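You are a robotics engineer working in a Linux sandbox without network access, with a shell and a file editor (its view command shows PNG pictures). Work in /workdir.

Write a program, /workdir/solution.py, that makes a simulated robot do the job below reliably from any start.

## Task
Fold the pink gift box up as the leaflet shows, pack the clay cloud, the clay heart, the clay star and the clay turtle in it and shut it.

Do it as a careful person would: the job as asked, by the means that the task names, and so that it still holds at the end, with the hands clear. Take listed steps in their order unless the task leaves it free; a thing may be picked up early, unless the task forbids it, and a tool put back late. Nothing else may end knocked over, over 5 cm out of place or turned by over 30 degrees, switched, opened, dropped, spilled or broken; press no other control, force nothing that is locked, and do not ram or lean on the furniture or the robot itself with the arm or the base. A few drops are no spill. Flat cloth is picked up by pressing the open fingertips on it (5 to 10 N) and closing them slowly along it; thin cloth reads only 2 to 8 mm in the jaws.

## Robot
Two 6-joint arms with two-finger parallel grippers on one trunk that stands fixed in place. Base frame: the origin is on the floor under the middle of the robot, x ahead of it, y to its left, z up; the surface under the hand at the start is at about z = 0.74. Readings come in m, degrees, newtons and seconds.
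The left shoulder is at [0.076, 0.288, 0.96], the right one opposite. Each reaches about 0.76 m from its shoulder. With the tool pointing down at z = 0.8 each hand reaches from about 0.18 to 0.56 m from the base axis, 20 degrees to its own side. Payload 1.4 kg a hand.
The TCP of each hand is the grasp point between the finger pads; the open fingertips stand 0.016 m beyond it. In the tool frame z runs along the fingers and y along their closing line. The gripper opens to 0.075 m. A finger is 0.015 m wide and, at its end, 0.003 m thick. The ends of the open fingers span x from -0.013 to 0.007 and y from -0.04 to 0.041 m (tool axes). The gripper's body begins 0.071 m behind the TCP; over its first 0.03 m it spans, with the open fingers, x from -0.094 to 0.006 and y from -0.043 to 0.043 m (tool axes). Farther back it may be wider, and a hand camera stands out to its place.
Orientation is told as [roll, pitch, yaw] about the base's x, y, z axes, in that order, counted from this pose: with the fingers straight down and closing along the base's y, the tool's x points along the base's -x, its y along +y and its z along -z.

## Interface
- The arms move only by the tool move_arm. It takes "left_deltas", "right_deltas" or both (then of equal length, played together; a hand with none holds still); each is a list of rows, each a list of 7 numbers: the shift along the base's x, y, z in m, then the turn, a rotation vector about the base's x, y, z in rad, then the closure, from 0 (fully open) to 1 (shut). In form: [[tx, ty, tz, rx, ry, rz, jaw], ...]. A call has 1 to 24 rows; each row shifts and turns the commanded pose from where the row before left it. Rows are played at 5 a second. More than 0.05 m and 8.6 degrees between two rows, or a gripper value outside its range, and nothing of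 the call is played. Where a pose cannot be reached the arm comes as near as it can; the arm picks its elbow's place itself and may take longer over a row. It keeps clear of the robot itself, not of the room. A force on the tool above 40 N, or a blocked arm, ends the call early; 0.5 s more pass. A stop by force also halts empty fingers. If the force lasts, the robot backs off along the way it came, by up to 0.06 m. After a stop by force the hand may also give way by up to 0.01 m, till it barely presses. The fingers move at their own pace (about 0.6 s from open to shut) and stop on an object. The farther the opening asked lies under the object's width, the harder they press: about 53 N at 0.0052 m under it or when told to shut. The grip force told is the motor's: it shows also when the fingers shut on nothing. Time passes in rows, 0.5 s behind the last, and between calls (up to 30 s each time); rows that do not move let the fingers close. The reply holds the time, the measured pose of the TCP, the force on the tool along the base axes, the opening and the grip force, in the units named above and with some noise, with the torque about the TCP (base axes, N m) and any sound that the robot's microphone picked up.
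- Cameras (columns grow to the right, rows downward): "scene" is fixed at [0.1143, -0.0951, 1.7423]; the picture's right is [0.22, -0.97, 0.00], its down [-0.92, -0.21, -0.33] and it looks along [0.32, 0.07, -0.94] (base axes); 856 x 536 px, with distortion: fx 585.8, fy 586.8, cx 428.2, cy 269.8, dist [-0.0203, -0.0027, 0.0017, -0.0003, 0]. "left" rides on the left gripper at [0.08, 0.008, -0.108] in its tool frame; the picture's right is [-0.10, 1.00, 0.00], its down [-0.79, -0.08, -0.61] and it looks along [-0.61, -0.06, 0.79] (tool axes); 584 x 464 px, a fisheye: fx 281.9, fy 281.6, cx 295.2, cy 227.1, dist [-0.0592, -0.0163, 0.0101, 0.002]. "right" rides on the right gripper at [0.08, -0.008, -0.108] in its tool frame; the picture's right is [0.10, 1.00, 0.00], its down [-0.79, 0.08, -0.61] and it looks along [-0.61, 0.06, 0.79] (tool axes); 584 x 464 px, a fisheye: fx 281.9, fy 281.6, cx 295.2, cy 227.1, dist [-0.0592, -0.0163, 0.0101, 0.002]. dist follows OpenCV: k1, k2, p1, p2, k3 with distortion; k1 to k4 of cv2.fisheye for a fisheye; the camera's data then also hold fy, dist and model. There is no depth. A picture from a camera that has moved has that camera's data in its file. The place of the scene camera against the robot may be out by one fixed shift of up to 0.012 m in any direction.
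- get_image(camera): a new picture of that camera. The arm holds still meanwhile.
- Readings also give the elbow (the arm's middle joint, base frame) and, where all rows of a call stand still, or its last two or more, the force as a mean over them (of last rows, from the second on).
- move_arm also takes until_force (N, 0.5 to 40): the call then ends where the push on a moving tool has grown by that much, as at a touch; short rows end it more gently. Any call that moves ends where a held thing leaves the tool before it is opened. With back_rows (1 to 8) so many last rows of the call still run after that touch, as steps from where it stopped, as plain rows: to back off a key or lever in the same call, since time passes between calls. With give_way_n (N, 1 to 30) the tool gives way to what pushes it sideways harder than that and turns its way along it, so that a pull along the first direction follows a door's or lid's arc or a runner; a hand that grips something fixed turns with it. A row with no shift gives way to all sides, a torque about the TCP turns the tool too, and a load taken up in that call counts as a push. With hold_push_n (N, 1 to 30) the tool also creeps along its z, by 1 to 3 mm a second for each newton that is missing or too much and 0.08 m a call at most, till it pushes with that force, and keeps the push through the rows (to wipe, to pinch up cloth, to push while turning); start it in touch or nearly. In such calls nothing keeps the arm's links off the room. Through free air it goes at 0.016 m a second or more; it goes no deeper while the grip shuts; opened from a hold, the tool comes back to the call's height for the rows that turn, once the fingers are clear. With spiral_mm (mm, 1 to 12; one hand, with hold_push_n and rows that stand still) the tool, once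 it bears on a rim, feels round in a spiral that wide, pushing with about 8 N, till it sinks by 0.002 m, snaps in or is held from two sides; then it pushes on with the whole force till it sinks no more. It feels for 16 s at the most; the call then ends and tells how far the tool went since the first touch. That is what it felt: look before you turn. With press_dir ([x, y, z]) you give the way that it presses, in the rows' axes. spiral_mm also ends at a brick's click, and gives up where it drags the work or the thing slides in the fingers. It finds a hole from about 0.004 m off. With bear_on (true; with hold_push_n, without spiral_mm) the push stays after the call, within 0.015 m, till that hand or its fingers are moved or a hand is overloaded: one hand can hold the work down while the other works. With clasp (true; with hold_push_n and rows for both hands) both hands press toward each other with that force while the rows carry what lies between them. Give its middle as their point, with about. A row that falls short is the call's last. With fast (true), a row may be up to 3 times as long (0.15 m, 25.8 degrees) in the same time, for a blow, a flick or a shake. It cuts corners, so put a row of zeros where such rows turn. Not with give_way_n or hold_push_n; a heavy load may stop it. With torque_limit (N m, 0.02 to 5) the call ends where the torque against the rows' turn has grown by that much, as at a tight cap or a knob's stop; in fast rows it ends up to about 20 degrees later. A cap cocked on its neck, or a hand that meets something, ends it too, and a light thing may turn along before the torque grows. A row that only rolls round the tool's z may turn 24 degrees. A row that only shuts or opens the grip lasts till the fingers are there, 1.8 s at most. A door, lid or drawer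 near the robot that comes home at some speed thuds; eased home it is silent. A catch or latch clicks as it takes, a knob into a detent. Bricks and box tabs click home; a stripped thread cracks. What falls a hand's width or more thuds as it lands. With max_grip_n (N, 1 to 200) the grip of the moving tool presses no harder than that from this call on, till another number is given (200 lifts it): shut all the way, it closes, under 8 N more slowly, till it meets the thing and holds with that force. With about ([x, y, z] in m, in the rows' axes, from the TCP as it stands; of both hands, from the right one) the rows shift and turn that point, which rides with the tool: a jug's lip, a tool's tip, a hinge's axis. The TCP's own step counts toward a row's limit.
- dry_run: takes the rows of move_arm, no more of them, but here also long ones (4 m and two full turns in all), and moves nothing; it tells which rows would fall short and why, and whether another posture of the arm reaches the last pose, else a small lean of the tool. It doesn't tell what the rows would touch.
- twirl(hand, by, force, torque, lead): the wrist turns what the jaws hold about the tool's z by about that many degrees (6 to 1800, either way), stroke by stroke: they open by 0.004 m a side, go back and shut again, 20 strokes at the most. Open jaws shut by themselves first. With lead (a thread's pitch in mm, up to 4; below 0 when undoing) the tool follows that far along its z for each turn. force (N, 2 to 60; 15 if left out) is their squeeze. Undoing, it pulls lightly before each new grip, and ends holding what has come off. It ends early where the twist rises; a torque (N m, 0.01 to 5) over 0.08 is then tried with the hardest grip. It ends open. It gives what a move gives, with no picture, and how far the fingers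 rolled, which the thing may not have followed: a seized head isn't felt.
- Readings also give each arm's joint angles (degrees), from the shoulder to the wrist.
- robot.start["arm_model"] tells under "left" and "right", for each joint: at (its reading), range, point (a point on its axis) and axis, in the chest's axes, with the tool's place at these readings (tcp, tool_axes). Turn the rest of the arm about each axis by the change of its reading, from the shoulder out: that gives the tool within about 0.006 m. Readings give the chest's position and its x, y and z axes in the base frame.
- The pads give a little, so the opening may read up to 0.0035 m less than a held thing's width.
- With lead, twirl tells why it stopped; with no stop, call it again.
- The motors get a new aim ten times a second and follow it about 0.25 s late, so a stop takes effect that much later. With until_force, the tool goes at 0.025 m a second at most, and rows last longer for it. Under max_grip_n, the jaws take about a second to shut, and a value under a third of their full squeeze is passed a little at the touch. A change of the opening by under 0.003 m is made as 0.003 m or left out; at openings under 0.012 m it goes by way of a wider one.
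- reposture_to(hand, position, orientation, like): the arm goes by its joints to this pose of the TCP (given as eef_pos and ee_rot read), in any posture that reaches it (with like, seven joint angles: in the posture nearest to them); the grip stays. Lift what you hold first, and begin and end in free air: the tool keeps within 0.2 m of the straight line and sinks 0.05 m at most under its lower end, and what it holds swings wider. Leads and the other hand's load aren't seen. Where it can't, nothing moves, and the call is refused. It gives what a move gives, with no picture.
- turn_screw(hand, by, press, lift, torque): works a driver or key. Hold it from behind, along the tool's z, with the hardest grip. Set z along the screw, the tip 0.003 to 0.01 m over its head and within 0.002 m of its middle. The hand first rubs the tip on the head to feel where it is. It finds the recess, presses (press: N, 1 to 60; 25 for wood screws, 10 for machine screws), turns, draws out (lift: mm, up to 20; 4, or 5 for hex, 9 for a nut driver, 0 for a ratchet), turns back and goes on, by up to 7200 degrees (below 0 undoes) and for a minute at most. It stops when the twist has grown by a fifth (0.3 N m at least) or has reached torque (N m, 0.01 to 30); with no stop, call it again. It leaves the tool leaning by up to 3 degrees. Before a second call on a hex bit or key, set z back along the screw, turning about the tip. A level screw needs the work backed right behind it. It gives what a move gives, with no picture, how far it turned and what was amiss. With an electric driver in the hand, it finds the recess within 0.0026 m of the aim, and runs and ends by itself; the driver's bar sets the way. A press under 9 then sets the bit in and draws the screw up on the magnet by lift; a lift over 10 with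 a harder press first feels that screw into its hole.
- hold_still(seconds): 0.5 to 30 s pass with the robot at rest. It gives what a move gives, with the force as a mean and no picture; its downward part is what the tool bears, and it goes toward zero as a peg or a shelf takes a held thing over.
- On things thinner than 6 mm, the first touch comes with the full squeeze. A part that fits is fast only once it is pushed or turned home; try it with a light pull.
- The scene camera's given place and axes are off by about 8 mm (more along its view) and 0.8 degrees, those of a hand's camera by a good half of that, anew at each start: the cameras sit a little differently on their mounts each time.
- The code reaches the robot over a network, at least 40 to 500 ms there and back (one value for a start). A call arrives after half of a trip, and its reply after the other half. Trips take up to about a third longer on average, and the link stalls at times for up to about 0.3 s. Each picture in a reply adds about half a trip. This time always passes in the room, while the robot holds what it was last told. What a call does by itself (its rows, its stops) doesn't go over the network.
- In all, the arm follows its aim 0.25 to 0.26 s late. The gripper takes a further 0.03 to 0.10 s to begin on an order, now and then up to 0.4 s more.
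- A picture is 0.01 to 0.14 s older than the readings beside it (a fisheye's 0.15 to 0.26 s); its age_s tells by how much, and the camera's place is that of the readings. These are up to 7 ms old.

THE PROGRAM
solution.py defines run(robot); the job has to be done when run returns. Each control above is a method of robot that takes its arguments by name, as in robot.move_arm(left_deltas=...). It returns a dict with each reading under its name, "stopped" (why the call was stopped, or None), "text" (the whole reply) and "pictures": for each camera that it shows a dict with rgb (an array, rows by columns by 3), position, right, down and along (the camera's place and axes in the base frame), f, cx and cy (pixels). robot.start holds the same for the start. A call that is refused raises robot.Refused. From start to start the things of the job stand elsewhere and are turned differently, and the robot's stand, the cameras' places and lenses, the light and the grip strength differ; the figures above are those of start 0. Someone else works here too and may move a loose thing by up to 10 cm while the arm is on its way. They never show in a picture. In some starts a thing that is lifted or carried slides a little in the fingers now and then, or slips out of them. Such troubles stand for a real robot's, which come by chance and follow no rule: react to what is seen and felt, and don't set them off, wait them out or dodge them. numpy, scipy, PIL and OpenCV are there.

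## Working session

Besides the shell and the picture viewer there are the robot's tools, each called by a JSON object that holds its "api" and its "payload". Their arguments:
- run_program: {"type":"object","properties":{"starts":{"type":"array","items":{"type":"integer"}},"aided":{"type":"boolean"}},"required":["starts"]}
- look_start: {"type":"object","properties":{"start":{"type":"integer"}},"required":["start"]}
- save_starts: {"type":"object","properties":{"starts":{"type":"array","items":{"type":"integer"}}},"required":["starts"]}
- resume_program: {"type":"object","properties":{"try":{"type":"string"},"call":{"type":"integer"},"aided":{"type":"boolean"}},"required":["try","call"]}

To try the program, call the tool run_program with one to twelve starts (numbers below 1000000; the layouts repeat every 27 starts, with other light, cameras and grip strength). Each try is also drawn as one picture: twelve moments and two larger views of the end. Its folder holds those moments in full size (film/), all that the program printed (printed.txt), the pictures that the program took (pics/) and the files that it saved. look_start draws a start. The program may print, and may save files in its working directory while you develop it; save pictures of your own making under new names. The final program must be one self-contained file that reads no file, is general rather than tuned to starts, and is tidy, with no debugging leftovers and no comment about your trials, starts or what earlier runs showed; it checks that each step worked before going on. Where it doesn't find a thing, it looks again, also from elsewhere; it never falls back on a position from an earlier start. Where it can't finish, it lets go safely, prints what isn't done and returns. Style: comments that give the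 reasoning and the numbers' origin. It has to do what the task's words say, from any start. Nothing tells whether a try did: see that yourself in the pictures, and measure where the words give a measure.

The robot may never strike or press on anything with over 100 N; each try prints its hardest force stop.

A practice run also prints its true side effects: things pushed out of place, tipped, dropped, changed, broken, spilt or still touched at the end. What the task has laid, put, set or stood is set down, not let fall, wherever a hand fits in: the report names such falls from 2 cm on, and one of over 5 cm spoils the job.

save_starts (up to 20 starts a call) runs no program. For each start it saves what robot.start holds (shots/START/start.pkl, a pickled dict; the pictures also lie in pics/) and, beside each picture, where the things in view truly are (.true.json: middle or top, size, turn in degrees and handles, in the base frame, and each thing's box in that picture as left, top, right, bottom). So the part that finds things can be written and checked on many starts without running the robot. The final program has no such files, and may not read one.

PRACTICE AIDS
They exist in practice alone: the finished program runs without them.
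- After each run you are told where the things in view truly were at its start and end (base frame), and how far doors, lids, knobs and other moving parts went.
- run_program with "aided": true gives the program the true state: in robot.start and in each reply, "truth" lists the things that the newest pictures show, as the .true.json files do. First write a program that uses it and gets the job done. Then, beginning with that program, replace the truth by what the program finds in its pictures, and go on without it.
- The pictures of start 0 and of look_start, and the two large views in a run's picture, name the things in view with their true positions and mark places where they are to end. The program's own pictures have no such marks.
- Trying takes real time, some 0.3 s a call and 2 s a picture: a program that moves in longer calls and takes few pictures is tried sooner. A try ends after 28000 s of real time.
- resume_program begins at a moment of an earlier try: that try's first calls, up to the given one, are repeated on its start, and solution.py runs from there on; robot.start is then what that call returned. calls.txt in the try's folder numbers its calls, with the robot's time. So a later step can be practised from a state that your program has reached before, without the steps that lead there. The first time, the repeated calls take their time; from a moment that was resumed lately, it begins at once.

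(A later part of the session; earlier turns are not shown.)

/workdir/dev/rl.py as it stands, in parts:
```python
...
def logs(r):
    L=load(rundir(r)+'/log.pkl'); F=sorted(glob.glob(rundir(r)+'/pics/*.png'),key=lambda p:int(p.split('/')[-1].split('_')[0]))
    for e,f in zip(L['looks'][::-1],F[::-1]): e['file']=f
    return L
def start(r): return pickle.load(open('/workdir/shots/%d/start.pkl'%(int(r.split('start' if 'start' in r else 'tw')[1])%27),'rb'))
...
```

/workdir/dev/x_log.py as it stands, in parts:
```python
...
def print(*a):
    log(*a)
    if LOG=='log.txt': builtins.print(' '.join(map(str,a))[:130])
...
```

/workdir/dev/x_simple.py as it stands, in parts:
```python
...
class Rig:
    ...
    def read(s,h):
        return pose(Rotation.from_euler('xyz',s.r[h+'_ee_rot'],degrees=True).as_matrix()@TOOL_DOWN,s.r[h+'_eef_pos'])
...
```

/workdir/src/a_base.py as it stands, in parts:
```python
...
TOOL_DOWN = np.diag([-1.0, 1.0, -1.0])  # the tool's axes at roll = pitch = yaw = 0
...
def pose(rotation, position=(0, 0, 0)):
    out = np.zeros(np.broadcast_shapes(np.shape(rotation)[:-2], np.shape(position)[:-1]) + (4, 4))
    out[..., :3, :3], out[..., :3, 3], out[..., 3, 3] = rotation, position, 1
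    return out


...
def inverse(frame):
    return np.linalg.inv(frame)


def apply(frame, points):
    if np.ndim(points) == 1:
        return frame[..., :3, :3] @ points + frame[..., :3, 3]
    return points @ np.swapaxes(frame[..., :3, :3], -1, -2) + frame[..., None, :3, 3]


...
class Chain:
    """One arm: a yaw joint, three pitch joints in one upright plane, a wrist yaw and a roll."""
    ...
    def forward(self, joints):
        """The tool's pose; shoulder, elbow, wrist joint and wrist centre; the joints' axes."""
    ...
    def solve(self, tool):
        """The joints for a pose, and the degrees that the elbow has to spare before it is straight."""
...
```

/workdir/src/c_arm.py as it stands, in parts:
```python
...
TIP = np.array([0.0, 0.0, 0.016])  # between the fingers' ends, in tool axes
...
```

```bash
cd /workdir; cat src/b_card.py; sed -n 245,252p src/f_steps.py; sed -n 1,30p src/a_base.py; grep -n "def \|^class " src/a_base.py
```

```text
# ---------------------------------------------------------------------------
# The card. Its own axes: origin on the table under the middle of the box's
# floor, x toward the lid, y to the left, z up. The cut is given in mm, as
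# measured on rectified pictures of the flat blank.
# ---------------------------------------------------------------------------
TABLE = 0.74
CARD = 0.0028  # thickness


def mirrored(half):
    return half + [(x, -y) for x, y in half[::-1]]


def cut():
    """Each panel: parent, the middle of its crease, the way it lies from there, outline."""
    panels = {
        "floor": (None, (0, 0), (1, 0), mirrored([(81.5, 76.5), (-81.5, 76.5)])),
        "front": ("floor", (-81.5, 0), (-1, 0), mirrored([(-81.5, 77.7), (-132.5, 77.7)])),
        "rim": ("front", (-132.5, 0), (-1, 0), mirrored([(-132.5, 73.5), (-139.5, 73.5)])),
        "inner": ("rim", (-139.5, 0), (-1, 0), mirrored(
            [(-139.5, 73.5), (-187.8, 70.5), (-187.8, 59), (-190.6, 57.5), (-190.6, 25.5), (-187.8, 24)])),
        "back": ("floor", (81.5, 0), (1, 0), mirrored([(132.5, 77.7), (81.5, 77.7)])),
        "lid": ("back", (132.5, 0), (1, 0), mirrored([(286, 73), (132.5, 73)])),
        "flap": ("lid", (286, 0), (1, 0), mirrored([(329.5, 56), (286, 67)])),
    }
    for name, s in (("left", 1), ("right", -1)):
        def side(outline):
            return [(x, s * y) for x, y in outline][::s]
        panels[name + " side"] = ("floor", (0, s * 76.5), (0, s), side(
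            [(79, 76.5), (79, 127.8), (-79, 127.8), (-79, 76.5)]))
        panels[name + " front ear"] = (name + " side", (-78, s * 102.5), (-1, 0), side(
            [(-79, 79), (-79, 126), (-118, 126), (-137.5, 116), (-137.5, 79)]))
        panels[name + " back ear"] = (name + " side", (78, s * 102.5), (1, 0), side(
            [(136.5, 80), (136.5, 116), (117, 126), (79, 126), (79, 80)]))
        panels[name + " wing"] = ("lid", (209, s * 71.8), (0, s), side(
            [(278.8, 73), (263.7, 115.2), (187, 115), (172, 109), (158, 100), (145, 88), (139, 73)]))
    return panels


class Panel:
    def __init__(self, parent, crease, outward, outline):
        self.parent = parent
        self.crease = np.array([crease[0] / 1000, crease[1] / 1000, CARD / 2])
        self.outward = np.array([*outward, 0.0])
        self.axis = np.cross(self.outward, UP)  # a positive angle folds the panel up
        # Crease axes: x outward, y along the crease, z to the box's inside.
        self.axes = pose(np.column_stack([self.outward, -self.axis, UP]), self.crease)
        self.outline = np.array(outline) / 1000  # anticlockwise
        # The convex hull as eight half planes (normal, offset); some come twice.
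        hull = cv2.convexHull(self.outline.astype("float32"))[:, 0].astype(float)
        normals = unit((np.roll(hull, -1, 0) - hull)[:, ::-1] * [1, -1])
        self.bounds = np.resize(np.column_stack([normals, dot(normals, hull)]), (8, 3))
        rim = np.vstack([np.linspace(a, b, 1 + int(norm(b - a) / 0.03), endpoint=False)
                         for a, b in zip(hull, np.roll(hull, -1, 0))])
        self.rim = np.column_stack([rim, np.zeros(len(rim))])

    def holds(self, points):
        """Which of these points of the flat blank lie on this panel."""
        x, y = points[..., 0, None], points[..., 1, None]
        (ax, ay), (bx, by) = self.outline.T, np.roll(self.outline, -1, 0).T
        crossed = ((ay > y) != (by > y)) & (x < ax + (y - ay) * (bx - ax) / (by - ay + 1e-12))
        return crossed.sum(-1) % 2 == 1


PANELS = {name: Panel(*data) for name, data in cut().items()}
NAMES = list(PANELS)
FOLDS = NAMES[1:]
BOUNDS = np.array([panel.bounds.T for panel in PANELS.values()])


def outlines():
    """Points along the cut edges and creases: panel number, place, outward normal, and whether it is a cut edge."""
    found = []
    for number, panel in enumerate(PANELS.values()):
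        for a, b in zip(panel.outline, np.roll(panel.outline, -1, 0)):
            count, normal = round(norm(b - a) / 0.007), unit([b[1] - a[1], a[0] - b[0]])
            for point in np.linspace(a, b, 2 * count + 1)[1::2]:
                is_cut = not any(other.holds(point + 0.0008 * normal) for other in PANELS.values())
                if is_cut or panel.parent and PANELS[panel.parent].holds(point + 0.0008 * normal):
                    found.append((number, [*point, 0], [*normal, 0], is_cut))
    return map(np.array, zip(*found))


EDGE_PANEL, EDGE_POINT, EDGE_NORMAL, EDGE_CUT = outlines()


def place_at(x, y, heading):
    return pose(about(UP, heading), np.stack(np.broadcast_arrays(x, y, TABLE), -1))


def flat_place(frame):
    return np.array([*frame[:2, 3], np.degrees(np.arctan2(frame[1, 0], frame[0, 0]))])


def kept(deepest):
    """The angle at which a crease rests after it was held for some seconds at this angle.

    Measured: it is elastic for 13 degrees, and springs back by half a degree more for each degree it keeps.
    """
    return max(0.0, (deepest - 13) / 1.52)


class Card:
    """The floor's pose and every crease's angle in degrees."""

    def __init__(self, frame, angles=None):
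        self.frame = frame
        self.angles = dict.fromkeys(FOLDS, 0.0) | (angles or {})
        self.frames = {"floor": frame}  # for each panel, from the flat blank to where it now is
        for name in FOLDS:
            panel = PANELS[name]
            self.frames[name] = self.frames[panel.parent] @ hinge(panel.crease, panel.axis, self.angles[name])
        self.onto = np.array(list(self.frames.values()))
        self.into = inverse(self.onto)

    def bent(self, angles):
        return Card(self.frame, self.angles | angles)

    def at(self, frame):
        return Card(frame, self.angles)

    def toward(self, other, share):
        return Card(between(self.frame, other.frame, share),
                    {name: angle + share * (other.angles[name] - angle) for name, angle in self.angles.items()})

    def axes(self, name):
        """The crease axes of a panel as they have turned with it."""
        return self.frames[name] @ PANELS[name].axes

    def rims(self):
        return np.vstack([apply(self.frames[name], panel.rim) for name, panel in PANELS.items()])

    def clearance(self, balls, ignore=()):
        """How far these balls (x, y, z, radius) are from the card."""
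        heeded = [name not in ignore for name in NAMES]
        local = apply(self.into[heeded], balls[:, :3])
        beside = (local[..., :2] @ BOUNDS[heeded, :2] - BOUNDS[heeded, 2:]).max(-1, initial=0)
        over = np.maximum(np.abs(local[..., 2] - CARD / 2) - CARD / 2, 0)
        return (np.hypot(beside, over) - balls[:, 3]).min(initial=1)

    def ranges(self, eye, points):
        """For the rays from the eye to these points: at what share of the way they first meet the card."""
        start, ends = apply(self.into, eye)[:, None], apply(self.into, points)
        shares = (CARD / 2 - start[..., 2]) / (ends[..., 2] - start[..., 2] + 1e-12)
        met = start[..., :2] + shares[..., None] * (ends - start)[..., :2]
        inside = (met @ BOUNDS[:, :2] - BOUNDS[:, 2:]).max(-1) < 0.001
        return np.where(inside & (shares > 0), shares, np.inf).min(0)

    def plan_crease(self, ways, walls, slides=None):
        shapes = ways[0].lifted and [ways[0].lifted, *ways[0].shapes[1:]]
        return self.choose(ways, self.wall_grips(walls, shapes), slides or self.any_slides())

    def crease(self, plan, strained=()):
        """Pinches a panel, leads it through its path, dwells at the last but one shape and lets it go at the last."""
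        way = plan.way
import collections
import contextlib
import itertools
import re

import cv2
import numpy as np
from scipy import ndimage
from scipy.spatial.distance import cdist
from scipy.spatial.transform import Rotation

# ---------------------------------------------------------------------------
# Geometry. Lengths are in m, poses are 4 x 4 matrices; most functions also
# take whole arrays of them.
# ---------------------------------------------------------------------------
AHEAD, LEFT, UP = np.eye(3)
TOOL_DOWN = np.diag([-1.0, 1.0, -1.0])  # the tool's axes at roll = pitch = yaw = 0


class Trouble(Exception):
    """A step cannot go on as planned."""


def turn(rotvec):
    return cv2.Rodrigues(np.asarray(rotvec, float))[0]


def rotvec(matrix):
    return Rotation.from_matrix(matrix).as_rotvec()

20:class Trouble(Exception):
24:def turn(rotvec):
28:def rotvec(matrix):
32:def about(axis, degrees):
37:def pose(rotation, position=(0, 0, 0)):
43:def shift(vector):
47:def inverse(frame):
51:def apply(frame, points):
57:def hinge(point, axis, degrees):
62:def between(a, b, share):
67:def gap(a, b):
72:def norm(vector):
76:def unit(vector):
80:def dot(a, b):
84:def sincos(degrees):
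88:class Chain:
92:    def __init__(self, model, chest):
106:    def forward(self, joints):
123:    def solve(self, tool):
142:    def jacobian(self, joints, point):
148:class View:
151:    def __init__(self, picture):
160:    def project(self, points):
177:    def rays(self, pixels):
```

```bash
cd /workdir; for d in runs/065_start* runs/064_start*; do echo "$d: $(awk '/STEP.*first side/{f=1} /STEP/&&!/first side/{f=0} f' $d/log.txt | grep -E 'peek.*(clamp|dwell)|Trouble' | sed -E 's/ +peek [0-9]+ //; s/\[[^]]*\]//' | cut -c1-70 | tr '\n' '|')"; done
```

```text
runs/065_start10: dwell  tilt 49 back=19 ls=48 lw=4 lid=6 rs=61|clamp  tilt 18 back=6 ls=18 rs=34|dwell  tilt 0 ls=20 rbe=-28 rfe=-28 rs=148|
runs/065_start12: dwell  tilt 51 back=21 ls=51 lw=5 rs=30|clamp  tilt 18 back=6 ls=18 rs=14|dwell  tilt 0 ls=21 rbe=-24 rfe=-23 rs=146|
runs/065_start14: dwell  tilt 48 back=18 ls=66 rs=48|clamp  tilt 18 back=6 ls=37 rs=18|Trouble in raising the first side: left hand out of reach, approached |
runs/065_start15: dwell  tilt 56 back=24 ls=56 rs=17|clamp  tilt 21 back=8 ls=21 rs=6|dwell  tilt 0 back=4 ls=24 rbe=-24 rfe=-24 rs=147|
runs/065_start17: Trouble in raising the first side: the blank slips off the finger|clamp  tilt 9 ls=9 rs=5|Trouble in raising the first side: the right hand has no hold of the c|clamp  tilt 9 ls=9 rs=5|dwell  tilt 0 ls=21 rbe=-28 rfe=-28 rs=148|
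runs/065_start18: dwell  tilt 53 back=18 ls=52 rs=20|clamp  tilt 18 back=6 ls=18 rs=8|dwell  tilt 0 ls=22 rbe=-26 rfe=-26 rs=148|
runs/065_start21: Trouble in raising the first side: the blank slips off the finger|clamp  tilt 16 back=5 ls=8 rs=16|Trouble in raising the first side: the left hand has no hold of the ca|clamp  tilt 16 back=5 ls=8 rs=16|Trouble in raising the first side: no way to reach it|Trouble in raising the first side: stopped in row 6 (left hand): the f|clamp  tilt 17 back=6 ls=17 rs=25|dwell  tilt 0 ls=21 rbe=-28 rfe=-27 rs=148|
runs/065_start24: dwell  tilt 48 back=18 front=8 ls=58 rs=48 rw=5|clamp  tilt 17 back=6 front=3 ls=32 rs=17|dwell  tilt 0 lbe=-28 lfe=-28 ls=149 rs=20|
runs/065_start25: Trouble in raising the first side: stopped in row 10 (left hand): the |clamp  tilt 11 back=3 ls=5 rs=11|dwell  tilt 0 lbe=-27 lfe=-27 ls=148 rs=18|
runs/065_start6: dwell  tilt 53 back=22 ls=52 rs=15|clamp  tilt 18 back=7 ls=18|dwell  tilt 0 back=3 ls=22 rbe=-25 rfe=-25 rs=147|
runs/065_start7: dwell  tilt 51 back=20 ls=28 lid=7 rs=50 rw=5|clamp  tilt 16 back=6 ls=13 rs=16|dwell  tilt 0 lbe=-26 lfe=-25 ls=147 rs=21|
runs/065_start8: dwell  tilt 50 back=20 ls=26 rs=50|clamp  tilt 14 back=5 ls=11 rs=14|dwell  tilt 0 lbe=-28 lfe=-28 ls=147 rs=21|
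runs/064_start13: 
```

```bash
cd /workdir; sed -n 86,146p src/a_base.py; cat dev/u8.py; cat dev/u9.sh
```

```text
class Chain:
    """One arm: a yaw joint, three pitch joints in one upright plane, a wrist yaw and a roll."""
    REAL = [0, 1, 3, 4, 5, 6]  # the third of the seven readings belongs to no joint

    def __init__(self, model, chest):
        at = np.radians(model["at"])[self.REAL]
        points = np.array(model["point"])[self.REAL] + chest
        self.low, self.high = np.radians(model["range"])[self.REAL].T
        self.foot = points[0] * [1, 1, 0]
        # The axes of the last two joints meet in the wrist's centre.
        axes = unit(np.array(model["axis"])[self.REAL])
        wrist = points[4] + axes[4] * ((points[5] - points[4]) @ axes[4])
        self.wrist = np.array(model["tool_axes"]) @ (wrist - chest - model["tcp"])
        # Places in the arm's plane are complex numbers: outward + i * upward.
        flat = [(p - self.foot) @ (np.cross(axes[1], UP) + 1j * UP) for p in (*points[1:4], wrist)]
        self.shoulder = flat[0]
        self.links = np.diff(flat) * np.exp(1j * np.cumsum(at[1:4]))

    def forward(self, joints):
        """The tool's pose; shoulder, elbow, wrist joint and wrist centre; the joints' axes."""
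        sin, cos = np.sin(joints)[..., None], np.cos(joints)[..., None]
        out = cos[..., 0, :] * AHEAD + sin[..., 0, :] * LEFT
        across = cos[..., 0, :] * LEFT - sin[..., 0, :] * AHEAD
        pitches = np.exp(-1j * np.cumsum(joints[..., 1:4], -1))
        flat = self.shoulder + (self.links * pitches) @ np.triu(np.ones((3, 4)), 1)
        points = self.foot + flat.real[..., None] * out[..., None, :] + flat.imag[..., None] * UP
        fifth = pitches[..., 2:].real * out + pitches[..., 2:].imag * UP
        straight = pitches[..., 2:].real * UP - pitches[..., 2:].imag * out
        z = straight * sin[..., 4, :] + across * cos[..., 4, :]
        side = straight * cos[..., 4, :] - across * sin[..., 4, :]
        rotation = np.stack([cos[..., 5, :] * fifth - sin[..., 5, :] * side,
                             -sin[..., 5, :] * fifth - cos[..., 5, :] * side, z], -1)
        tool = pose(rotation, points[..., 3, :] - rotation @ self.wrist)
        return tool, points, np.stack([UP + 0 * z, across, across, across, fifth, z], -2)

    def solve(self, tool):
        """The joints for a pose, and the degrees that the elbow has to spare before it is straight."""
        wrist = apply(tool, self.wrist) - self.foot
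        yaw = np.arctan2(wrist[..., 1], wrist[..., 0])
        level = (tool[..., 0, :3] + 1j * tool[..., 1, :3]) * np.exp(-1j * yaw)[..., None]
        out, across, up = level.real, level.imag, tool[..., 2, :3]  # of the tool's three axes
        pitch = np.pi - np.arctan2(out[..., 2], -up[..., 2])
        fifth = np.cos(pitch)[..., None] * out - np.sin(pitch)[..., None] * up  # in tool axes
        span = norm(wrist[..., :2]) + 1j * wrist[..., 2] - self.links[2] * np.exp(-1j * pitch) - self.shoulder
        upper, lower = np.abs(self.links[:2])
        cosine = (abs(span) ** 2 - upper ** 2 - lower ** 2) / (2 * upper * lower)
        bend = np.arccos(np.clip(cosine, -1, 1))
        rise = np.angle(span) + np.angle(upper + lower * np.exp(1j * bend))
        second = np.angle(self.links[0]) - rise
        third = np.angle(self.links[1]) - (rise - bend) - second
        joints = np.stack([yaw, second, third, pitch - second - third, np.arccos(np.clip(across[..., 2], -1, 1)),
                           np.arctan2(-fifth[..., 1], fifth[..., 0])], -1)
        return joints, np.degrees(2 * (0.97 - cosine))

    def jacobian(self, joints, point):
        """How a point of the tool moves with each joint (6 x 3); times a force, the motors' torques."""
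        _, points, axes = self.forward(joints)
        return np.cross(axes, point - np.array([self.foot, *points, points[3]]))

# u8.py x y dir [key=value]: shut in the twin
exec(open('/workdir/dev/tw.py').read())
x,y,a=map(float,sys.argv[1:4]); kw=dict(err=.7,seed=0)|{k:float(v) for k,v in (t.split('=') for t in sys.argv[4:])}; kw['seed']=int(kw['seed'])
verbose=kw.pop('v',0); flap=kw.pop('flap',75); wing=kw.pop('wing',93); back=kw.pop('back',29); lid=kw.pop('lid',0); off=np.array([kw.pop('dx',0),kw.pop('dy',0),kw.pop('dz',0)])/1e3
ang={'front':90,'rim':89,'inner':91,'left side':(90,89),'right side':(90,89),'left front ear':(90,84),'right front ear':(90,84),'left back ear':(90,90),'right back ear':(90,90),'back':back,'lid':lid,'flap':flap,'left wing':wing,'right wing':wing}
B=place_at(x,y,a); mass=kw.pop('mass',.05); W=Twin(20,box=B,angles=ang,figs=FAR,**kw); W.m.body('floor').mass+=mass; W.run(.5); W.start['truth']=W.truth(); J=Folder(W); J.heard='click'; J.taken=set(FIG)
_m=W.move_arm; worst=dict(flap=0,tilt=0)
def mv(**k):
    r=_m(**k); A=W.angles(); t=np.degrees(np.arccos(min(1,W.frame()[2,2]))); worst['flap']=max(worst['flap'],A['flap']); worst['tilt']=round(max(worst['tilt'],t))
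    h=next(iter(k))[:-7]; T=inverse(W.frame())@W.ch[h].forward(W.d.qpos[W.qa[h]])[0]; o=W.opening(h)
    if verbose and A['back']>60: print(W.calls,'b %.0f l %.0f f %.0f'%(A['back'],A['lid'],A['flap']),((flat_place(W.frame())-[x,y,a])*[1e3,1e3,1]).round(),'t%.0f'%t,sorted([tuple((apply(T,TIP+[0,s*o/2,0])*1e3).round().astype(int)[::2].tolist()) for s in (1,-1)]),'op %.0f'%(o*1e3),{c.replace('left ','l').replace('right ','r'):v for c,v in W.contacts(.6).items() if not any(f in c for f in FIG)})
    return r
W.move_arm=mv
_oc=J.on_card; J.on_card=lambda aim: _oc(aim).within(shift(J.card.frame[:3,:3]@off)) if sys._getframe(1).f_code.co_name in('shut','<listcomp>') else _oc(aim)
try: J.shut(); W.run(2)
except Trouble as e: print('TROUBLE',e)
A=W.angles(); print(' '.join(sys.argv[1:]),'->',A['back'],A['lid'],A['flap'],worst,((flat_place(W.frame())-flat_place(J.card.frame))*[1e3,1e3,1]).round(),W.hits or '')
if verbose: W.sheet('pics/w.jpg',calls=range(W.calls-17,W.calls+1),views=((flat_place(W.frame())[2]+90,5),),size=.4)
#!/bin/bash
cd /workdir; printf '%s\n' "$@" | xargs -P2 -I{} bash -c "python dev/u8.py {} | tail -1 | cut -c1-170"
```

```bash
cd /workdir; sed -n 32,84p src/a_base.py; cat dev/kin.sh; grep -n "jacobian\|bearing" dev/*.py | head
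```

```text
def about(axis, degrees):
    turns = Rotation.from_rotvec(np.outer(np.radians(degrees), axis))
    return turns.as_matrix().reshape(np.shape(degrees) + (3, 3))


def pose(rotation, position=(0, 0, 0)):
    out = np.zeros(np.broadcast_shapes(np.shape(rotation)[:-2], np.shape(position)[:-1]) + (4, 4))
    out[..., :3, :3], out[..., :3, 3], out[..., 3, 3] = rotation, position, 1
    return out


def shift(vector):
    return pose(np.eye(3), vector)


def inverse(frame):
    return np.linalg.inv(frame)


def apply(frame, points):
    if np.ndim(points) == 1:
        return frame[..., :3, :3] @ points + frame[..., :3, 3]
    return points @ np.swapaxes(frame[..., :3, :3], -1, -2) + frame[..., None, :3, 3]


def hinge(point, axis, degrees):
    rotation = turn(np.radians(degrees) * np.asarray(axis))
    return pose(rotation, point - rotation @ point)


def between(a, b, share):
    return pose(turn(share * rotvec(b[:3, :3] @ a[:3, :3].T)) @ a[:3, :3],
                a[:3, 3] + share * (b[:3, 3] - a[:3, 3]))


def gap(a, b):
    """Shift and turn, in the common axes, that lead from pose a to pose b."""
    return np.concatenate([b[:3, 3] - a[:3, 3], rotvec(b[:3, :3] @ a[:3, :3].T)])


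def norm(vector):
    return np.linalg.norm(vector, axis=-1)


def unit(vector):
    return np.asarray(vector, float) / norm(vector)[..., None]


def dot(a, b):
    return (a * b).sum(-1)


def sincos(degrees):
#!/bin/sh
cd /workdir; S="$1"; shift; for n in $S; do echo $n; done | xargs -P 2 -I{} sh -c "timeout 400 python3 dev/kin.py {} $* 2>&1 | tail -12"
dev/calib2.py:19:        fr=ch.jacobian(q)[1].T@np.r_[rd[cam+'_contact_force'],rd[cam+'_torque']]
dev/old_a_base.py:79:    def jacobian(self, joints):
dev/old_a_base.py:88:            tool, jac = self.jacobian(joints)
dev/stiff.py:10:        _,J=ch.jacobian(q); d=np.linalg.solve(J,gap(c,T)); tau=J.T@np.r_[r.get(h+'_mean force',r[h+'_contact_force']),r[h+'_torque']]
dev/twin.py:94:        q=s.d.qpos[s.qa[h]]; tcp=s.ch[h].forward(q)[0][:3,3]; J=s.ch[h].jacobian(q,tcp).T; ax=s.ch[h].forward(q)[2]
dev/x_simple.py:117:    tl,J=s.ch[h].jacobian(q); F=s.B[:3,:3]@np.array(F,float); r=tl[:3,:3]@(TIP+[0,y,0])
```

```bash
cd /workdir; grep -h -A1 "Trouble in" runs/06[345]_start*/log.txt | grep -A1 "left the\|the h" | cut -c1-260 | head -20; grep -n "left the tool" runs/065_start14/log.txt | cut -c1-400; grep -n "left the tool" runs/065_start10/log.txt | cut -c1-400; sed -n 1,40p dev/rl.py | cut -c1-200
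```

```text
Trouble in putting the star aside: stopped in row 3 (right hand): the held thing left the tool; the commanded pose is now the measured one
   at 109 [('<lambda>', 2196), ('put_aside', 2092), ('carry', 2049), ('move', 2362), ('move', 563), ('play', 590)]
--
Trouble in putting the star aside: stopped in row 11 (right hand): the held thing left the tool; the commanded pose is now the measured one
   at 69 [('<lambda>', 2196), ('put_aside', 2092), ('carry', 2052), ('travel', 1351), ('move', 2362), ('move', 563), ('play', 590)]
--
Trouble in putting the star aside: stopped in row 1 (right hand): the held thing left the tool; the commanded pose is now the measured one
   at 102 [('<lambda>', 2196), ('put_aside', 2092), ('carry', 2046), ('jaws', 613), ('move', 2362), ('move', 563), ('play', 590)]
--
Trouble in putting the turtle aside: stopped in row 3 (left hand): the held thing left the tool; the commanded pose is now the measured one
   at 104 [('<lambda>', 2196), ('put_aside', 2092), ('carry', 2049), ('move', 2362), ('move', 563), ('play', 590)]
--
Trouble in putting the star aside: stopped in row 3 (left hand): the held thing left the tool; the commanded pose is now the measured one
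   at 180 [('<lambda>', 2196), ('put_aside', 2092), ('carry', 2049), ('move', 2362), ('move', 563), ('play', 590)]
--
Trouble in folding 3 ears: stopped in row 6 (right hand): the held thing left the tool; the commanded pose is now the measured one
   at 341 [('<lambda>', 2206), ('ears', 1742), ('crease', 1690), ('follow', 1655), ('move', 2362), ('move', 563), ('play', 590)]
--
Trouble in packing the star: stopped in row 1 (left hand): the held thing left the tool; the commanded pose is now the measured one
   at 673 [('<lambda>', 2325), ('pack', 2236), ('carry', 2168), ('jaws', 613), ('move', 563), ('play', 590)]
78:   !! 230 {'stopped': 'stopped in row 3 (left hand): the held thing left the tool; the commanded pose is now the measured one'}
117:   !! 341 {'stopped': 'stopped in row 9 (right hand): the held thing left the tool; the commanded pose is now the measured one'}
118:Trouble in folding 2 ears: stopped in row 9 (right hand): the held thing left the tool; the commanded pose is now the measured one
62:   !! 189 {'stopped': 'stopped in row 4 (left hand): the held thing left the tool; the commanded pose is now the measured one'}
118:   !! 374 {'stopped': 'stopped in row 3 (right hand): the held thing left the tool; the commanded pose is now the measured one'}
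120:   !! 378 {'stopped': 'stopped in row 14 (right hand): the held thing left the tool; the commanded pose is now the measured one'}
215:   !! 673 {'stopped': 'stopped in row 1 (left hand): the held thing left the tool; the commanded pose is now the measured one'}
216:Trouble in packing the star: stopped in row 1 (left hand): the held thing left the tool; the commanded pose is now the measured one
236:   !! 724 {'stopped': 'stopped in row 3 (left hand): the held thing left the tool; the commanded pose is now the measured one'}
237:Trouble in shutting the lid: stopped in row 3 (left hand): the held thing left the tool; the commanded pose is now the measured one
# helpers for real-run logs
import pickle,sys,time,types,glob
for f in sorted(glob.glob('/workdir/src/[a-g]_*.py')): exec(compile(open(f).read(),f,'exec'))
np.set_printoptions(suppress=True,linewidth=200,precision=2)
class Loader(pickle.Unpickler):
    def persistent_load(s,n): return globals()[n]
def load(p): return Loader(open(p,'rb')).load()
def rundir(r): return r if r.startswith('/') else '/workdir/runs/'+r
def logs(r):
    L=load(rundir(r)+'/log.pkl'); F=sorted(glob.glob(rundir(r)+'/pics/*.png'),key=lambda p:int(p.split('/')[-1].split('_')[0]))
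    for e,f in zip(L['looks'][::-1],F[::-1]): e['file']=f
    return L
def start(r): return pickle.load(open('/workdir/shots/%d/start.pkl'%(int(r.split('start' if 'start' in r else 'tw')[1])%27),'rb'))
def job(r,n=None):
    ns=sorted(int(p.split('job')[-1][:-4]) for p in glob.glob(rundir(r)+'/job*.pkl')); n=max(k for k in ns if n is None or k<=n)
    return load(rundir(r)+'/job%d.pkl'%n)
def pic(S,r,e):
    for a in S.arms: a.joints,a.goal,a.offsets,mount,a.opening,a.wanted_opening=e['arms'][a.name]
    p=dict(e['pic'])
    if 'rgb' not in p: p['rgb']=cv2.imread(e['file'])[...,::-1].copy()
    P=Picture(p,{'left':S.left,'right':S.right}.get(e['cam']),np.vstack([a.balls() for a in S.arms if a.name!=e['cam']])); P.entry=e; return P
def draw(S,p,state=None,tag=''):
    state=S.state if state is None else state
    im=p.rgb[...,::-1].copy(); e=Edges(S.card_of(state),S.camera(p,state)[0],p)
    if len(e.panels):
        m=e.find(np.full(len(e.panels),2.5))
        for c,f,x in zip(e.centres,e.free,m): cv2.circle(im,tuple((c*16).astype(int)),18,((0,200,0) if f else (255,128,0)) if abs(x)<2.5 else (0,0,255),-1,cv2.LINE_AA,4)
    im=cv2.resize(im,(584,464)); cv2.putText(im,'%d %s'%(p.entry['n'],tag),(4,18),0,.6,(0,255,255),2); return im
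def sheet(ims,path='/workdir/pics/a.jpg',cols=3,scale=1):
    ims=ims+[0*ims[0]]*(-len(ims)%cols); im=np.vstack([np.hstack(ims[i:i+cols]) for i in range(0,len(ims),cols)]); cv2.imwrite(path,cv2.resize(im,None,fx=scale,fy=scale,interpolation=cv2.INTER_AREA))
def show(r,ns,scale=.8,cols=3):
    L=logs(r); ims=[]
    for e in L['looks']:
        if e['n'] in ns:
            S=job(r,max(e['n'],60)) if not r.startswith('/') else Job(types.SimpleNamespace(start=start(r))); p=pic(S,r,e)
            for a in S.arms: a.mount=e['arms'][a.name][3]
            ims.append(draw(S,p,e.get('post',S.state)))
    sheet(ims,scale=scale,cols=cols)
def moves(r,a,b,hand):
    for m in logs(r)['moves']:
```

```bash
cd /workdir; sed -n 108,128p runs/065_start14/log.txt | cut -c1-220; sed -n 228,262p runs/065_start10/log.txt | cut -c1-220; sed -n 40,60p dev/rl.py | cut -c1-260; python - <<'E'
exec(open('dev/rl.py').read())
for r,a,b in (('065_start14',336,343),('065_start10',718,727)):
    for m in logs(r)['moves']:
        if a<=m['n']<=b: print(m['n'],m['by'],[(round(m['r'][h+'_opening']*1e3,1),m['r'][h+'_gripper_force']) for h in('left','right')])
E
```

```text
   look 316 l ok 119/15 [-6 18  4] tilt 2 
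  state [ 0.42  -0.166 18.159] ls=73 lfe=85 lbe=92 rs=91 rfe=-12 rbe=-12
STEP 316 t=641 folding 2 ears
   plan right front ear right [  0.42  -0.17 -61.84] score 0.67 ('left side', 0.15) 7.3s
   plan right back ear right [  0.42  -0.15 -31.84] score 0.72 ('left side', 0.15) 4.1s
   look 327 l fair 94/22 x5 [-9 20  3] 
   peek 329 clamp [-9 20  3] tilt 0 back=4 lbe=91 lfe=81 ls=71 rbe=-12 rfe=-11 rs=87
   look 334 r ok 116/4 [-7 21  3] 
   peek 338 clamp [-6 21  3] tilt 0 back=4 lbe=91 lfe=81 ls=72 rbe=-12 rs=87
   !! 341 {'stopped': 'stopped in row 9 (right hand): the held thing left the tool; the commanded pose is now the measured one'}
Trouble in folding 2 ears: stopped in row 9 (right hand): the held thing left the tool; the commanded pose is now the measured one
   at 341 [('<lambda>', 2311), ('ears', 1836), ('crease', 1784), ('follow', 1749), ('move', 563), ('play', 590)]
   rebase 345 right [-7. -3. -7.] [-0.2  1.1 -0.4]
   rebase 352 right [6. 3. 7.] [-0.8 -0.4  0.2]
   look 353 s ok 209/0 x11 [-5 18  3] 
   look 361 rls ok 644/4 x11 [-7 19  3] 
  state [  0.419  -0.149 -33.086] ls=73 lfe=82 lbe=91 rs=87 rfe=-10 rbe=-10
STEP 361 t=725 folding 2 ears
   plan right front ear right [  0.44  -0.09 -43.09] score 0.61 ('left side', 0.15) 4.2s
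   plan right back ear right [  0.44  -0.15 -53.09] score 0.76 ('left side', 0.15) 2.0s
   look 366 l ok 141/8 x2 [-8 21  3] rs=87+8
      then 31.3 g 8
   look 704 l ok 119/15 x4 [3 7 1] 
  state [ 0.437 -0.02  72.435] front=85 rim=90 inner=90 back=26 lid=21 flap=71 ls=86 lfe=90 lbe=92 lw=92 rs=95 rfe=90 rbe=88 rw=95
STEP 704 t=1400 shutting the lid
   plan  left [ 0.44 -0.02 72.44] score 0.76 ('front', 0.15) 3.6s
   look 709 r ok 126/12 [0 7 2] front=89-6
   peek 711 clamp [0 7 2] tilt 0 back=25 front=89 inner=90 lbe=88 lfe=90 ls=89 lw=92 rbe=89 rs=91 rim=89
   look 716 l ok 129/6 [0 6 0] tilt 5 front=90-6
   !! 724 {'stopped': 'stopped in row 3 (left hand): the held thing left the tool; the commanded pose is now the measured one'}
Trouble in shutting the lid: stopped in row 3 (left hand): the held thing left the tool; the commanded pose is now the measured one
   at 724 [('shut', 1993), ('park', 1402), ('travel', 1396), ('move', 563), ('play', 590)]
   look 732 s BAD 95/48 x105 [27 71 -8] flap=89-17 lid=6+22
   look 740 rls ok 548/12 x105 [-2  5  1] 
  state [ 0.404 -0.087 81.361] front=89 rim=90 inner=90 back=40 lid=8 flap=87 ls=88 lfe=90 lbe=90 lw=92 rs=92 rfe=90 rbe=90 rw=91
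STEP 740 t=1477 shutting the lid
   plan  left [ 0.4  -0.11 71.36] score 0.57 ('front', 0.15) 17.5s
   look 744 r ok 112/10 [-2  5  2] 
   peek 746 clamp [-2  5  2] tilt 0 back=41 front=89 inner=90 lbe=89 lfe=90 ls=89 lw=92 rbe=89 rs=91 rim=89
   look 752 l ok 115/4 [-1  7  0] 
   peek 770 dwell [-4 12 -2] tilt 0 flap=88 front=89 inner=91 lfe=90 ls=90 lw=92 lid=92 rs=91 rw=92 rim=89
   look 773 s ok 123/1 x10 [0 7 1] flap=92-5
   look 781 rls ok 392/10 x10 [-1  5  1] 
  state [ 0.405 -0.113 73.28 ] front=89 rim=89 inner=90 back=87 lid=84 flap=88 ls=88 lfe=91 lbe=90 lw=92 rs=92 rfe=91 rbe=90 rw=91
STEP 781 t=1593 pressing the lid home
Traceback (most recent call last):
  File "solution.py", line 2545, in run
    try: _run(robot)
         ~~~~^^^^^^^
  File "solution.py", line 2359, in run
    undone = job.work()
  File "solution.py", line 2343, in work
    deed()
    ~~~~^^
  File "solution.py", line 2013, in press_lid
    way = self.choose(self.presses([(-0.045, -0.02), (-0.045, 0.02)], [lid_at(shape, 180)], 14, 0.054),
def fingers(r,a,b,hand,truth=True):
    """both fingertips in the box's true axes (mm)"""
    L=logs(r); ch=Chain(start(r)['arm_model'][hand],np.array(start(r)['chest position']))
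    for m in L['moves']:
        if a<=m['n']<=b:
            R=m['r']; T,F,pt,op,off=m['aim'][hand]; tool=pose(Rotation.from_euler('xyz',R[hand+'_ee_rot'],degrees=True).as_matrix()@TOOL_DOWN,R[hand+'_eef_pos']); tool=ch.forward(ch.solve(tool)[0]+off)[0]
            e=([e for e in L['looks'] if 'place' in e['truth']][:1]+[e for e in L['looks'] if e['n']<=m['n'] and 'place' in e['truth']])[-1]; B=inverse(place_at(*e['truth']['place']) if truth else m['card'][0]); o=R[hand+'_opening']
            f=lambda t,o: sorted([tuple((apply(B@t,TIP+[0,s*o/2,0])*1e3).round().astype(int).tolist()) for s in (1,-1)])
            print(m['n'],m['by'][-1],*f(tool,o),'aim',*f(T,op),'F',(B[:3,:3]@F).round(1),(-B[:3,:3]@R[hand+'_contact_force']).round(1),'op %.1f'%(o*1e3),'g',R[hand+'_gripper_force'])
336 ['crease', 'pinch_first', 'settle'] [(2.2, 46.6), (45.0, 0.1)]
337 ['crease', 'pinch_first', 'settle'] [(2.2, 46.1), (45.0, 0.1)]
339 ['pinch_first', 'g', 'clamp'] [(2.2, 45.9), (2.2, 59.5)]
340 ['ears', 'crease', 'follow'] [(3.2, 52.1), (20.5, 52.8)]
341 ['ears', 'crease', 'follow'] [(2.2, 46.3), (0.0, 0.1)]
342 ['_run_code', 'withdraw', 'withdraw'] [(2.2, 46.5), (0.0, 0.0)]
343 ['withdraw', 'withdraw', 'open_and_leave'] [(2.2, 46.7), (0.0, 0.0)]
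718 ['_run_module_as_main', '_run_code', 'shut'] [(75.2, 0.4), (9.0, 50.7)]
719 ['_run_code', 'shut', 'loosely'] [(66.0, 7.0), (9.2, 50.6)]
720 ['_run_code', 'shut', 'loosely'] [(54.5, 7.0), (9.2, 51.4)]
721 ['shut', 'let_go', 'open_and_leave'] [(45.3, 2.6), (9.0, 50.9)]
722 ['let_go', 'open_and_leave', 'jaws'] [(35.2, 9.1), (30.1, 1.2)]
723 ['shut', 'let_go', 'open_and_leave'] [(32.4, 3.5), (30.1, 0.1)]
724 ['shut', 'park', 'travel'] [(32.2, 1.4), (29.9, 0.1)]
725 ['_run_code', 'withdraw', 'withdraw'] [(32.2, 0.9), (29.9, 0.1)]
726 ['withdraw', 'withdraw', 'open_and_leave'] [(32.2, 1.3), (29.9, 0.1)]
727 ['withdraw', 'open_and_leave', 'jaws'] [(46.2, 0.9), (29.9, 0.2)]
```

```bash
cd /workdir; cat > dev/v6.py <<'E'
# v6.py runs: the fork's geometry while shutting, from readings and the believed place
exec(open('/workdir/dev/rl.py').read())
for r in sys.argv[1:]:
    L=logs(r); M=[m for m in L['moves'] if 'shut' in m['by']]
    if not M: continue
    hand=[h for h in('left','right') if max(m['r'][h+'_opening'] for m in M if m['by'][-1] in('loosely',))>.06 and np.ptp([m['r'][h+'_opening'] for m in M if m['by'][-1]=='loosely'][:3])>.005][0]
    ch=Chain(start(r)['arm_model'][hand],np.array(start(r)['chest position'])); print(r,hand); pk={e['n']:e['truth'] for e in L['looks']}
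    for m in M:
        if m['by'][-1] not in('loosely','shut','travel'): continue
        R=m['r']; T,F,pt,op,off=m['aim'][hand]; tool=pose(Rotation.from_euler('xyz',R[hand+'_ee_rot'],degrees=True).as_matrix()@TOOL_DOWN,R[hand+'_eef_pos']); tool=ch.forward(ch.solve(tool)[0]+off)[0]
        B=inverse(m['card'][0]); o=R[hand+'_opening']; hinge_=np.array([.0815+.051*np.cos(np.radians(88)),0,.0524])
        def geo(t,o):
            t=B@t; y=t[:3,1]*np.sign(t[:3,1]@[t[2,2],0,-t[0,2]]); tips=[apply(t,TIP)+s*y*o/2 for s in(1,-1)]
            rise=np.degrees(np.arctan2(-t[2,2],-t[0,2])); d=[p-hinge_ for p in tips]; d=min(d,key=lambda v:np.arctan2(v[2],v[0])%(2*np.pi) if 0 else np.hypot(v[0],v[2])); sw=np.degrees(np.arctan2(d[2],d[0]))%360
            return sw,153.5-1e3*np.hypot(d[0],d[2]),sw-rise
        t=pk.get(m['n']+1,{}).get('angles',{})
        if geo(T,op)[0]>100: print('  ',m['n'],'sw %.0f out %.0f slant %.0f'%geo(tool,o),'| aim sw %.0f out %.0f slant %.0f'%geo(T,op),'| op %.1f/%.0f g %.0f'%(o*1e3,op*1e3,R[hand+'_gripper_force']),' '.join('%s=%.0f'%(k,t[k]) for k in('back','lid','flap') if k in t))
E
python dev/v6.py 064_start13 065_start12 065_start17 065_start25 065_start10 2>&1 | cut -c1-150
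```

```text
064_start13 left
   618 sw 48 out 35 slant -6 | aim sw 115 out 41 slant 61 | op 74.7/75 g 0 
   619 sw 116 out 40 slant 63 | aim sw 115 out 41 slant 61 | op 74.7/75 g 0 lid=22 flap=71
   621 sw 112 out 57 slant 57 | aim sw 115 out 41 slant 61 | op 54.6/39 g 1 lid=20 flap=123
   623 sw 112 out 55 slant 57 | aim sw 116 out 38 slant 62 | op 45.9/32 g 9 lid=19 flap=130
   628 sw 112 out 52 slant 56 | aim sw 116 out 38 slant 62 | op 43.2/32 g 10 
   629 sw 120 out 47 slant 55 | aim sw 125 out 41 slant 62 | op 39.6/32 g 11 back=90 lid=24 flap=134
   631 sw 128 out 45 slant 55 | aim sw 133 out 39 slant 62 | op 39.6/32 g 10 back=90 lid=32 flap=134
   633 sw 136 out 43 slant 55 | aim sw 142 out 39 slant 62 | op 39.6/32 g 10 lid=41 flap=134
   635 sw 144 out 41 slant 54 | aim sw 151 out 39 slant 62 | op 39.3/32 g 10 lid=49 flap=134
   637 sw 152 out 41 slant 53 | aim sw 160 out 38 slant 62 | op 39.3/32 g 10 lid=59 flap=134
   639 sw 160 out 43 slant 52 | aim sw 169 out 38 slant 62 | op 39.3/32 g 10 lid=73 flap=134
   641 sw 174 out 49 slant 90 | aim sw 171 out 42 slant 89 | op 69.9/69 g 0 lid=84 flap=95
   643 sw 183 out 46 slant 96 | aim sw 179 out 42 slant 93 | op 74.1/75 g 0 lid=92 flap=88
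Traceback (most recent call last):
  File "/workdir/dev/v6.py", line 6, in <module>
    hand=[h for h in('left','right') if max(m['r'][h+'_opening'] for m in M if m['by'][-1] in('loosely',))>.06 and np.ptp([m['r'][h+'_opening'] for m 
         ~~~~~~~~~~~~~~~~~~~~~~~~~~~~~~~~~~~~~~~~~~~~~~~~~~~~~~~~~~~~~~~~~~~~~~~~~~~~~~~~~~~~~~~~~~~~~~~~~~~~~~~~~~~~~~~~~~~~~~~~~~~~~~~~~~~~~~~~~~~~~
IndexError: list index out of range
```

```bash
cd /workdir; python - <<'E'
s=open('dev/v6.py').read()
a=s.index("    hand=["); b=s.index("\n",a)
s=s[:a]+"    hand=max(('left','right'),key=lambda h:sum(m['r'][h+'_opening'] for m in M if m['by'][-1]=='loosely'))"+s[b:]
open('dev/v6.py','w').write(s)
E
python dev/v6.py 065_start12 065_start17 065_start18 065_start8 065_start25 065_start10 2>&1 | cut -c1-150
```

```text
065_start12 left
   805 sw 47 out 32 slant -6 | aim sw 114 out 41 slant 60 | op 74.9/75 g 0 
   806 sw 117 out 36 slant 63 | aim sw 114 out 41 slant 60 | op 74.9/75 g 0 
   807 sw 112 out 55 slant 56 | aim sw 114 out 41 slant 60 | op 48.3/39 g 6 
   808 sw 112 out 54 slant 56 | aim sw 115 out 38 slant 61 | op 45.5/32 g 9 
   812 sw 112 out 53 slant 56 | aim sw 115 out 38 slant 61 | op 45.1/32 g 7 
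   813 sw 121 out 49 slant 56 | aim sw 125 out 42 slant 62 | op 43.7/32 g 8 
   814 sw 129 out 47 slant 56 | aim sw 133 out 41 slant 62 | op 42.7/32 g 11 
   815 sw 137 out 45 slant 55 | aim sw 142 out 40 slant 61 | op 42.3/32 g 10 
   816 sw 146 out 44 slant 54 | aim sw 151 out 40 slant 61 | op 42.3/32 g 10 
   817 sw 154 out 43 slant 54 | aim sw 160 out 40 slant 61 | op 42.3/32 g 10 
   818 sw 162 out 46 slant 52 | aim sw 168 out 40 slant 61 | op 42.3/32 g 10 
   819 sw 171 out 50 slant 88 | aim sw 170 out 45 slant 88 | op 72.4/72 g 0 
   820 sw 181 out 46 slant 94 | aim sw 178 out 46 slant 92 | op 72.4/75 g 0 
065_start17 left
   715 sw 51 out 35 slant -2 | aim sw 115 out 41 slant 61 | op 74.3/75 g 0 
   716 sw 116 out 39 slant 63 | aim sw 115 out 41 slant 61 | op 74.3/75 g 0 
   717 sw 113 out 58 slant 57 | aim sw 115 out 41 slant 61 | op 54.2/39 g 1 
   718 sw 113 out 56 slant 57 | aim sw 116 out 38 slant 62 | op 46.3/32 g 8 
   722 sw 112 out 51 slant 56 | aim sw 116 out 38 slant 62 | op 41.9/32 g 10 
   723 sw 121 out 48 slant 56 | aim sw 125 out 40 slant 62 | op 41.6/32 g 8 
   724 sw 129 out 47 slant 56 | aim sw 134 out 40 slant 62 | op 41.6/32 g 8 
   725 sw 137 out 45 slant 56 | aim sw 142 out 40 slant 62 | op 41.6/32 g 8 
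   726 sw 146 out 44 slant 55 | aim sw 151 out 40 slant 62 | op 41.6/32 g 8 
   727 sw 153 out 44 slant 54 | aim sw 160 out 40 slant 62 | op 41.8/32 g 9 
   728 sw 161 out 46 slant 53 | aim sw 169 out 40 slant 62 | op 41.8/32 g 10 
   729 sw 174 out 52 slant 90 | aim sw 171 out 45 slant 89 | op 72.2/72 g 0 
   730 sw 182 out 49 slant 96 | aim sw 179 out 45 slant 93 | op 75.1/75 g 0 
065_start18 left
   656 sw 46 out 31 slant -8 | aim sw 114 out 41 slant 60 | op 74.6/75 g 0 
   657 sw 116 out 39 slant 62 | aim sw 114 out 41 slant 60 | op 74.6/75 g 0 
   658 sw 111 out 60 slant 55 | aim sw 114 out 41 slant 60 | op 54.4/39 g 1 
   659 sw 111 out 57 slant 55 | aim sw 115 out 38 slant 61 | op 48.1/32 g 12 
   663 sw 111 out 57 slant 54 | aim sw 115 out 38 slant 61 | op 47.6/32 g 8 
   664 sw 119 out 49 slant 54 | aim sw 125 out 44 slant 62 | op 41.8/32 g 10 
   665 sw 127 out 47 slant 54 | aim sw 133 out 40 slant 61 | op 41.8/32 g 10 
   666 sw 135 out 45 slant 53 | aim sw 142 out 40 slant 61 | op 41.8/32 g 10 
   667 sw 143 out 44 slant 52 | aim sw 151 out 39 slant 61 | op 41.7/32 g 9 
   668 sw 151 out 44 slant 51 | aim sw 160 out 39 slant 61 | op 41.7/32 g 9 
   669 sw 159 out 44 slant 51 | aim sw 168 out 39 slant 61 | op 41.7/32 g 9 
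   670 sw 174 out 53 slant 90 | aim sw 170 out 45 slant 88 | op 72.4/72 g 0 
   671 sw 182 out 49 slant 95 | aim sw 178 out 45 slant 92 | op 75.0/75 g 0 
065_start8 left
   644 sw 50 out 39 slant -3 | aim sw 115 out 41 slant 61 | op 74.5/75 g 0 
   645 sw 118 out 42 slant 64 | aim sw 115 out 41 slant 61 | op 74.5/75 g 0 
   646 sw 114 out 56 slant 59 | aim sw 115 out 41 slant 61 | op 48.4/39 g 7 
   647 sw 113 out 55 slant 58 | aim sw 116 out 38 slant 62 | op 46.8/32 g 8 
   651 sw 113 out 53 slant 58 | aim sw 116 out 38 slant 62 | op 45.2/32 g 7 
   652 sw 120 out 48 slant 56 | aim sw 125 out 42 slant 62 | op 40.6/32 g 11 
   653 sw 128 out 46 slant 55 | aim sw 133 out 39 slant 62 | op 40.2/32 g 9 
   654 sw 137 out 44 slant 55 | aim sw 142 out 39 slant 62 | op 39.4/32 g 13 
   655 sw 145 out 43 slant 54 | aim sw 151 out 38 slant 62 | op 39.0/32 g 12 
   656 sw 153 out 42 slant 53 | aim sw 160 out 38 slant 62 | op 38.6/32 g 11 
   657 sw 161 out 42 slant 52 | aim sw 169 out 38 slant 62 | op 38.6/32 g 11 
   658 sw 174 out 47 slant 91 | aim sw 171 out 41 slant 89 | op 67.1/69 g 0 
   659 sw 182 out 43 slant 96 | aim sw 179 out 41 slant 93 | op 72.9/75 g 0 
065_start25 left
   681 sw 48 out 32 slant -6 | aim sw 115 out 41 slant 61 | op 75.0/75 g 0 
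   682 sw 117 out 35 slant 64 | aim sw 115 out 41 slant 61 | op 75.0/75 g 0 
   683 sw 112 out 56 slant 56 | aim sw 115 out 41 slant 61 | op 55.5/39 g 0 
   684 sw 112 out 53 slant 55 | aim sw 116 out 38 slant 62 | op 44.4/32 g 9 
   688 sw 112 out 52 slant 55 | aim sw 116 out 38 slant 62 | op 43.9/32 g 7 
   689 sw 120 out 45 slant 55 | aim sw 125 out 42 slant 62 | op 38.9/32 g 11 
   690 sw 128 out 43 slant 55 | aim sw 133 out 38 slant 62 | op 38.9/32 g 12 
   691 sw 136 out 41 slant 54 | aim sw 142 out 38 slant 62 | op 38.5/32 g 10 
   692 sw 144 out 40 slant 53 | aim sw 151 out 38 slant 62 | op 38.5/32 g 10 
   693 sw 152 out 38 slant 52 | aim sw 160 out 38 slant 62 | op 38.5/32 g 9 
   694 sw 160 out 40 slant 51 | aim sw 169 out 38 slant 62 | op 38.5/32 g 10 
   695 sw 172 out 46 slant 88 | aim sw 171 out 41 slant 89 | op 68.8/68 g 0 
   696 sw 182 out 44 slant 95 | aim sw 179 out 41 slant 93 | op 74.8/75 g 0 
065_start10 left
   717 sw 53 out 39 slant -1 | aim sw 114 out 41 slant 60 | op 75.0/75 g 0 
   718 sw 105 out 46 slant 47 | aim sw 114 out 41 slant 60 | op 75.2/75 g 0 
   719 sw 98 out 60 slant 38 | aim sw 114 out 41 slant 60 | op 66.0/39 g 7 
   720 sw 95 out 65 slant 33 | aim sw 115 out 38 slant 61 | op 54.5/32 g 7 
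   724 sw 110 out 64 slant 50 | aim sw 115 out 38 slant 61 | op 32.2/32 g 1 
   753 sw 59 out 35 slant 5 | aim sw 114 out 40 slant 60 | op 75.0/75 g 0 
   754 sw 116 out 38 slant 63 | aim sw 114 out 40 slant 60 | op 75.0/75 g 0 
   755 sw 111 out 59 slant 54 | aim sw 114 out 40 slant 60 | op 52.0/39 g 8 
   756 sw 111 out 58 slant 54 | aim sw 115 out 37 slant 61 | op 50.4/32 g 8 
   760 sw 111 out 55 slant 55 | aim sw 115 out 37 slant 61 | op 48.5/32 g 7 
   761 sw 120 out 46 slant 56 | aim sw 125 out 44 slant 62 | op 43.0/32 g 10 
   762 sw 128 out 44 slant 56 | aim sw 133 out 40 slant 61 | op 43.0/32 g 9 
   763 sw 136 out 43 slant 55 | aim sw 142 out 40 slant 61 | op 42.8/32 g 8 
   764 sw 144 out 42 slant 54 | aim sw 150 out 40 slant 61 | op 42.8/32 g 7 
   765 sw 152 out 42 slant 53 | aim sw 159 out 40 slant 61 | op 42.8/32 g 8 
   766 sw 160 out 43 slant 52 | aim sw 168 out 40 slant 61 | op 42.8/32 g 8 
   767 sw 173 out 53 slant 90 | aim sw 169 out 46 slant 87 | op 70.8/73 g 0 
   768 sw 181 out 50 slant 94 | aim sw 177 out 46 slant 91 | op 73.6/75 g 0 
```

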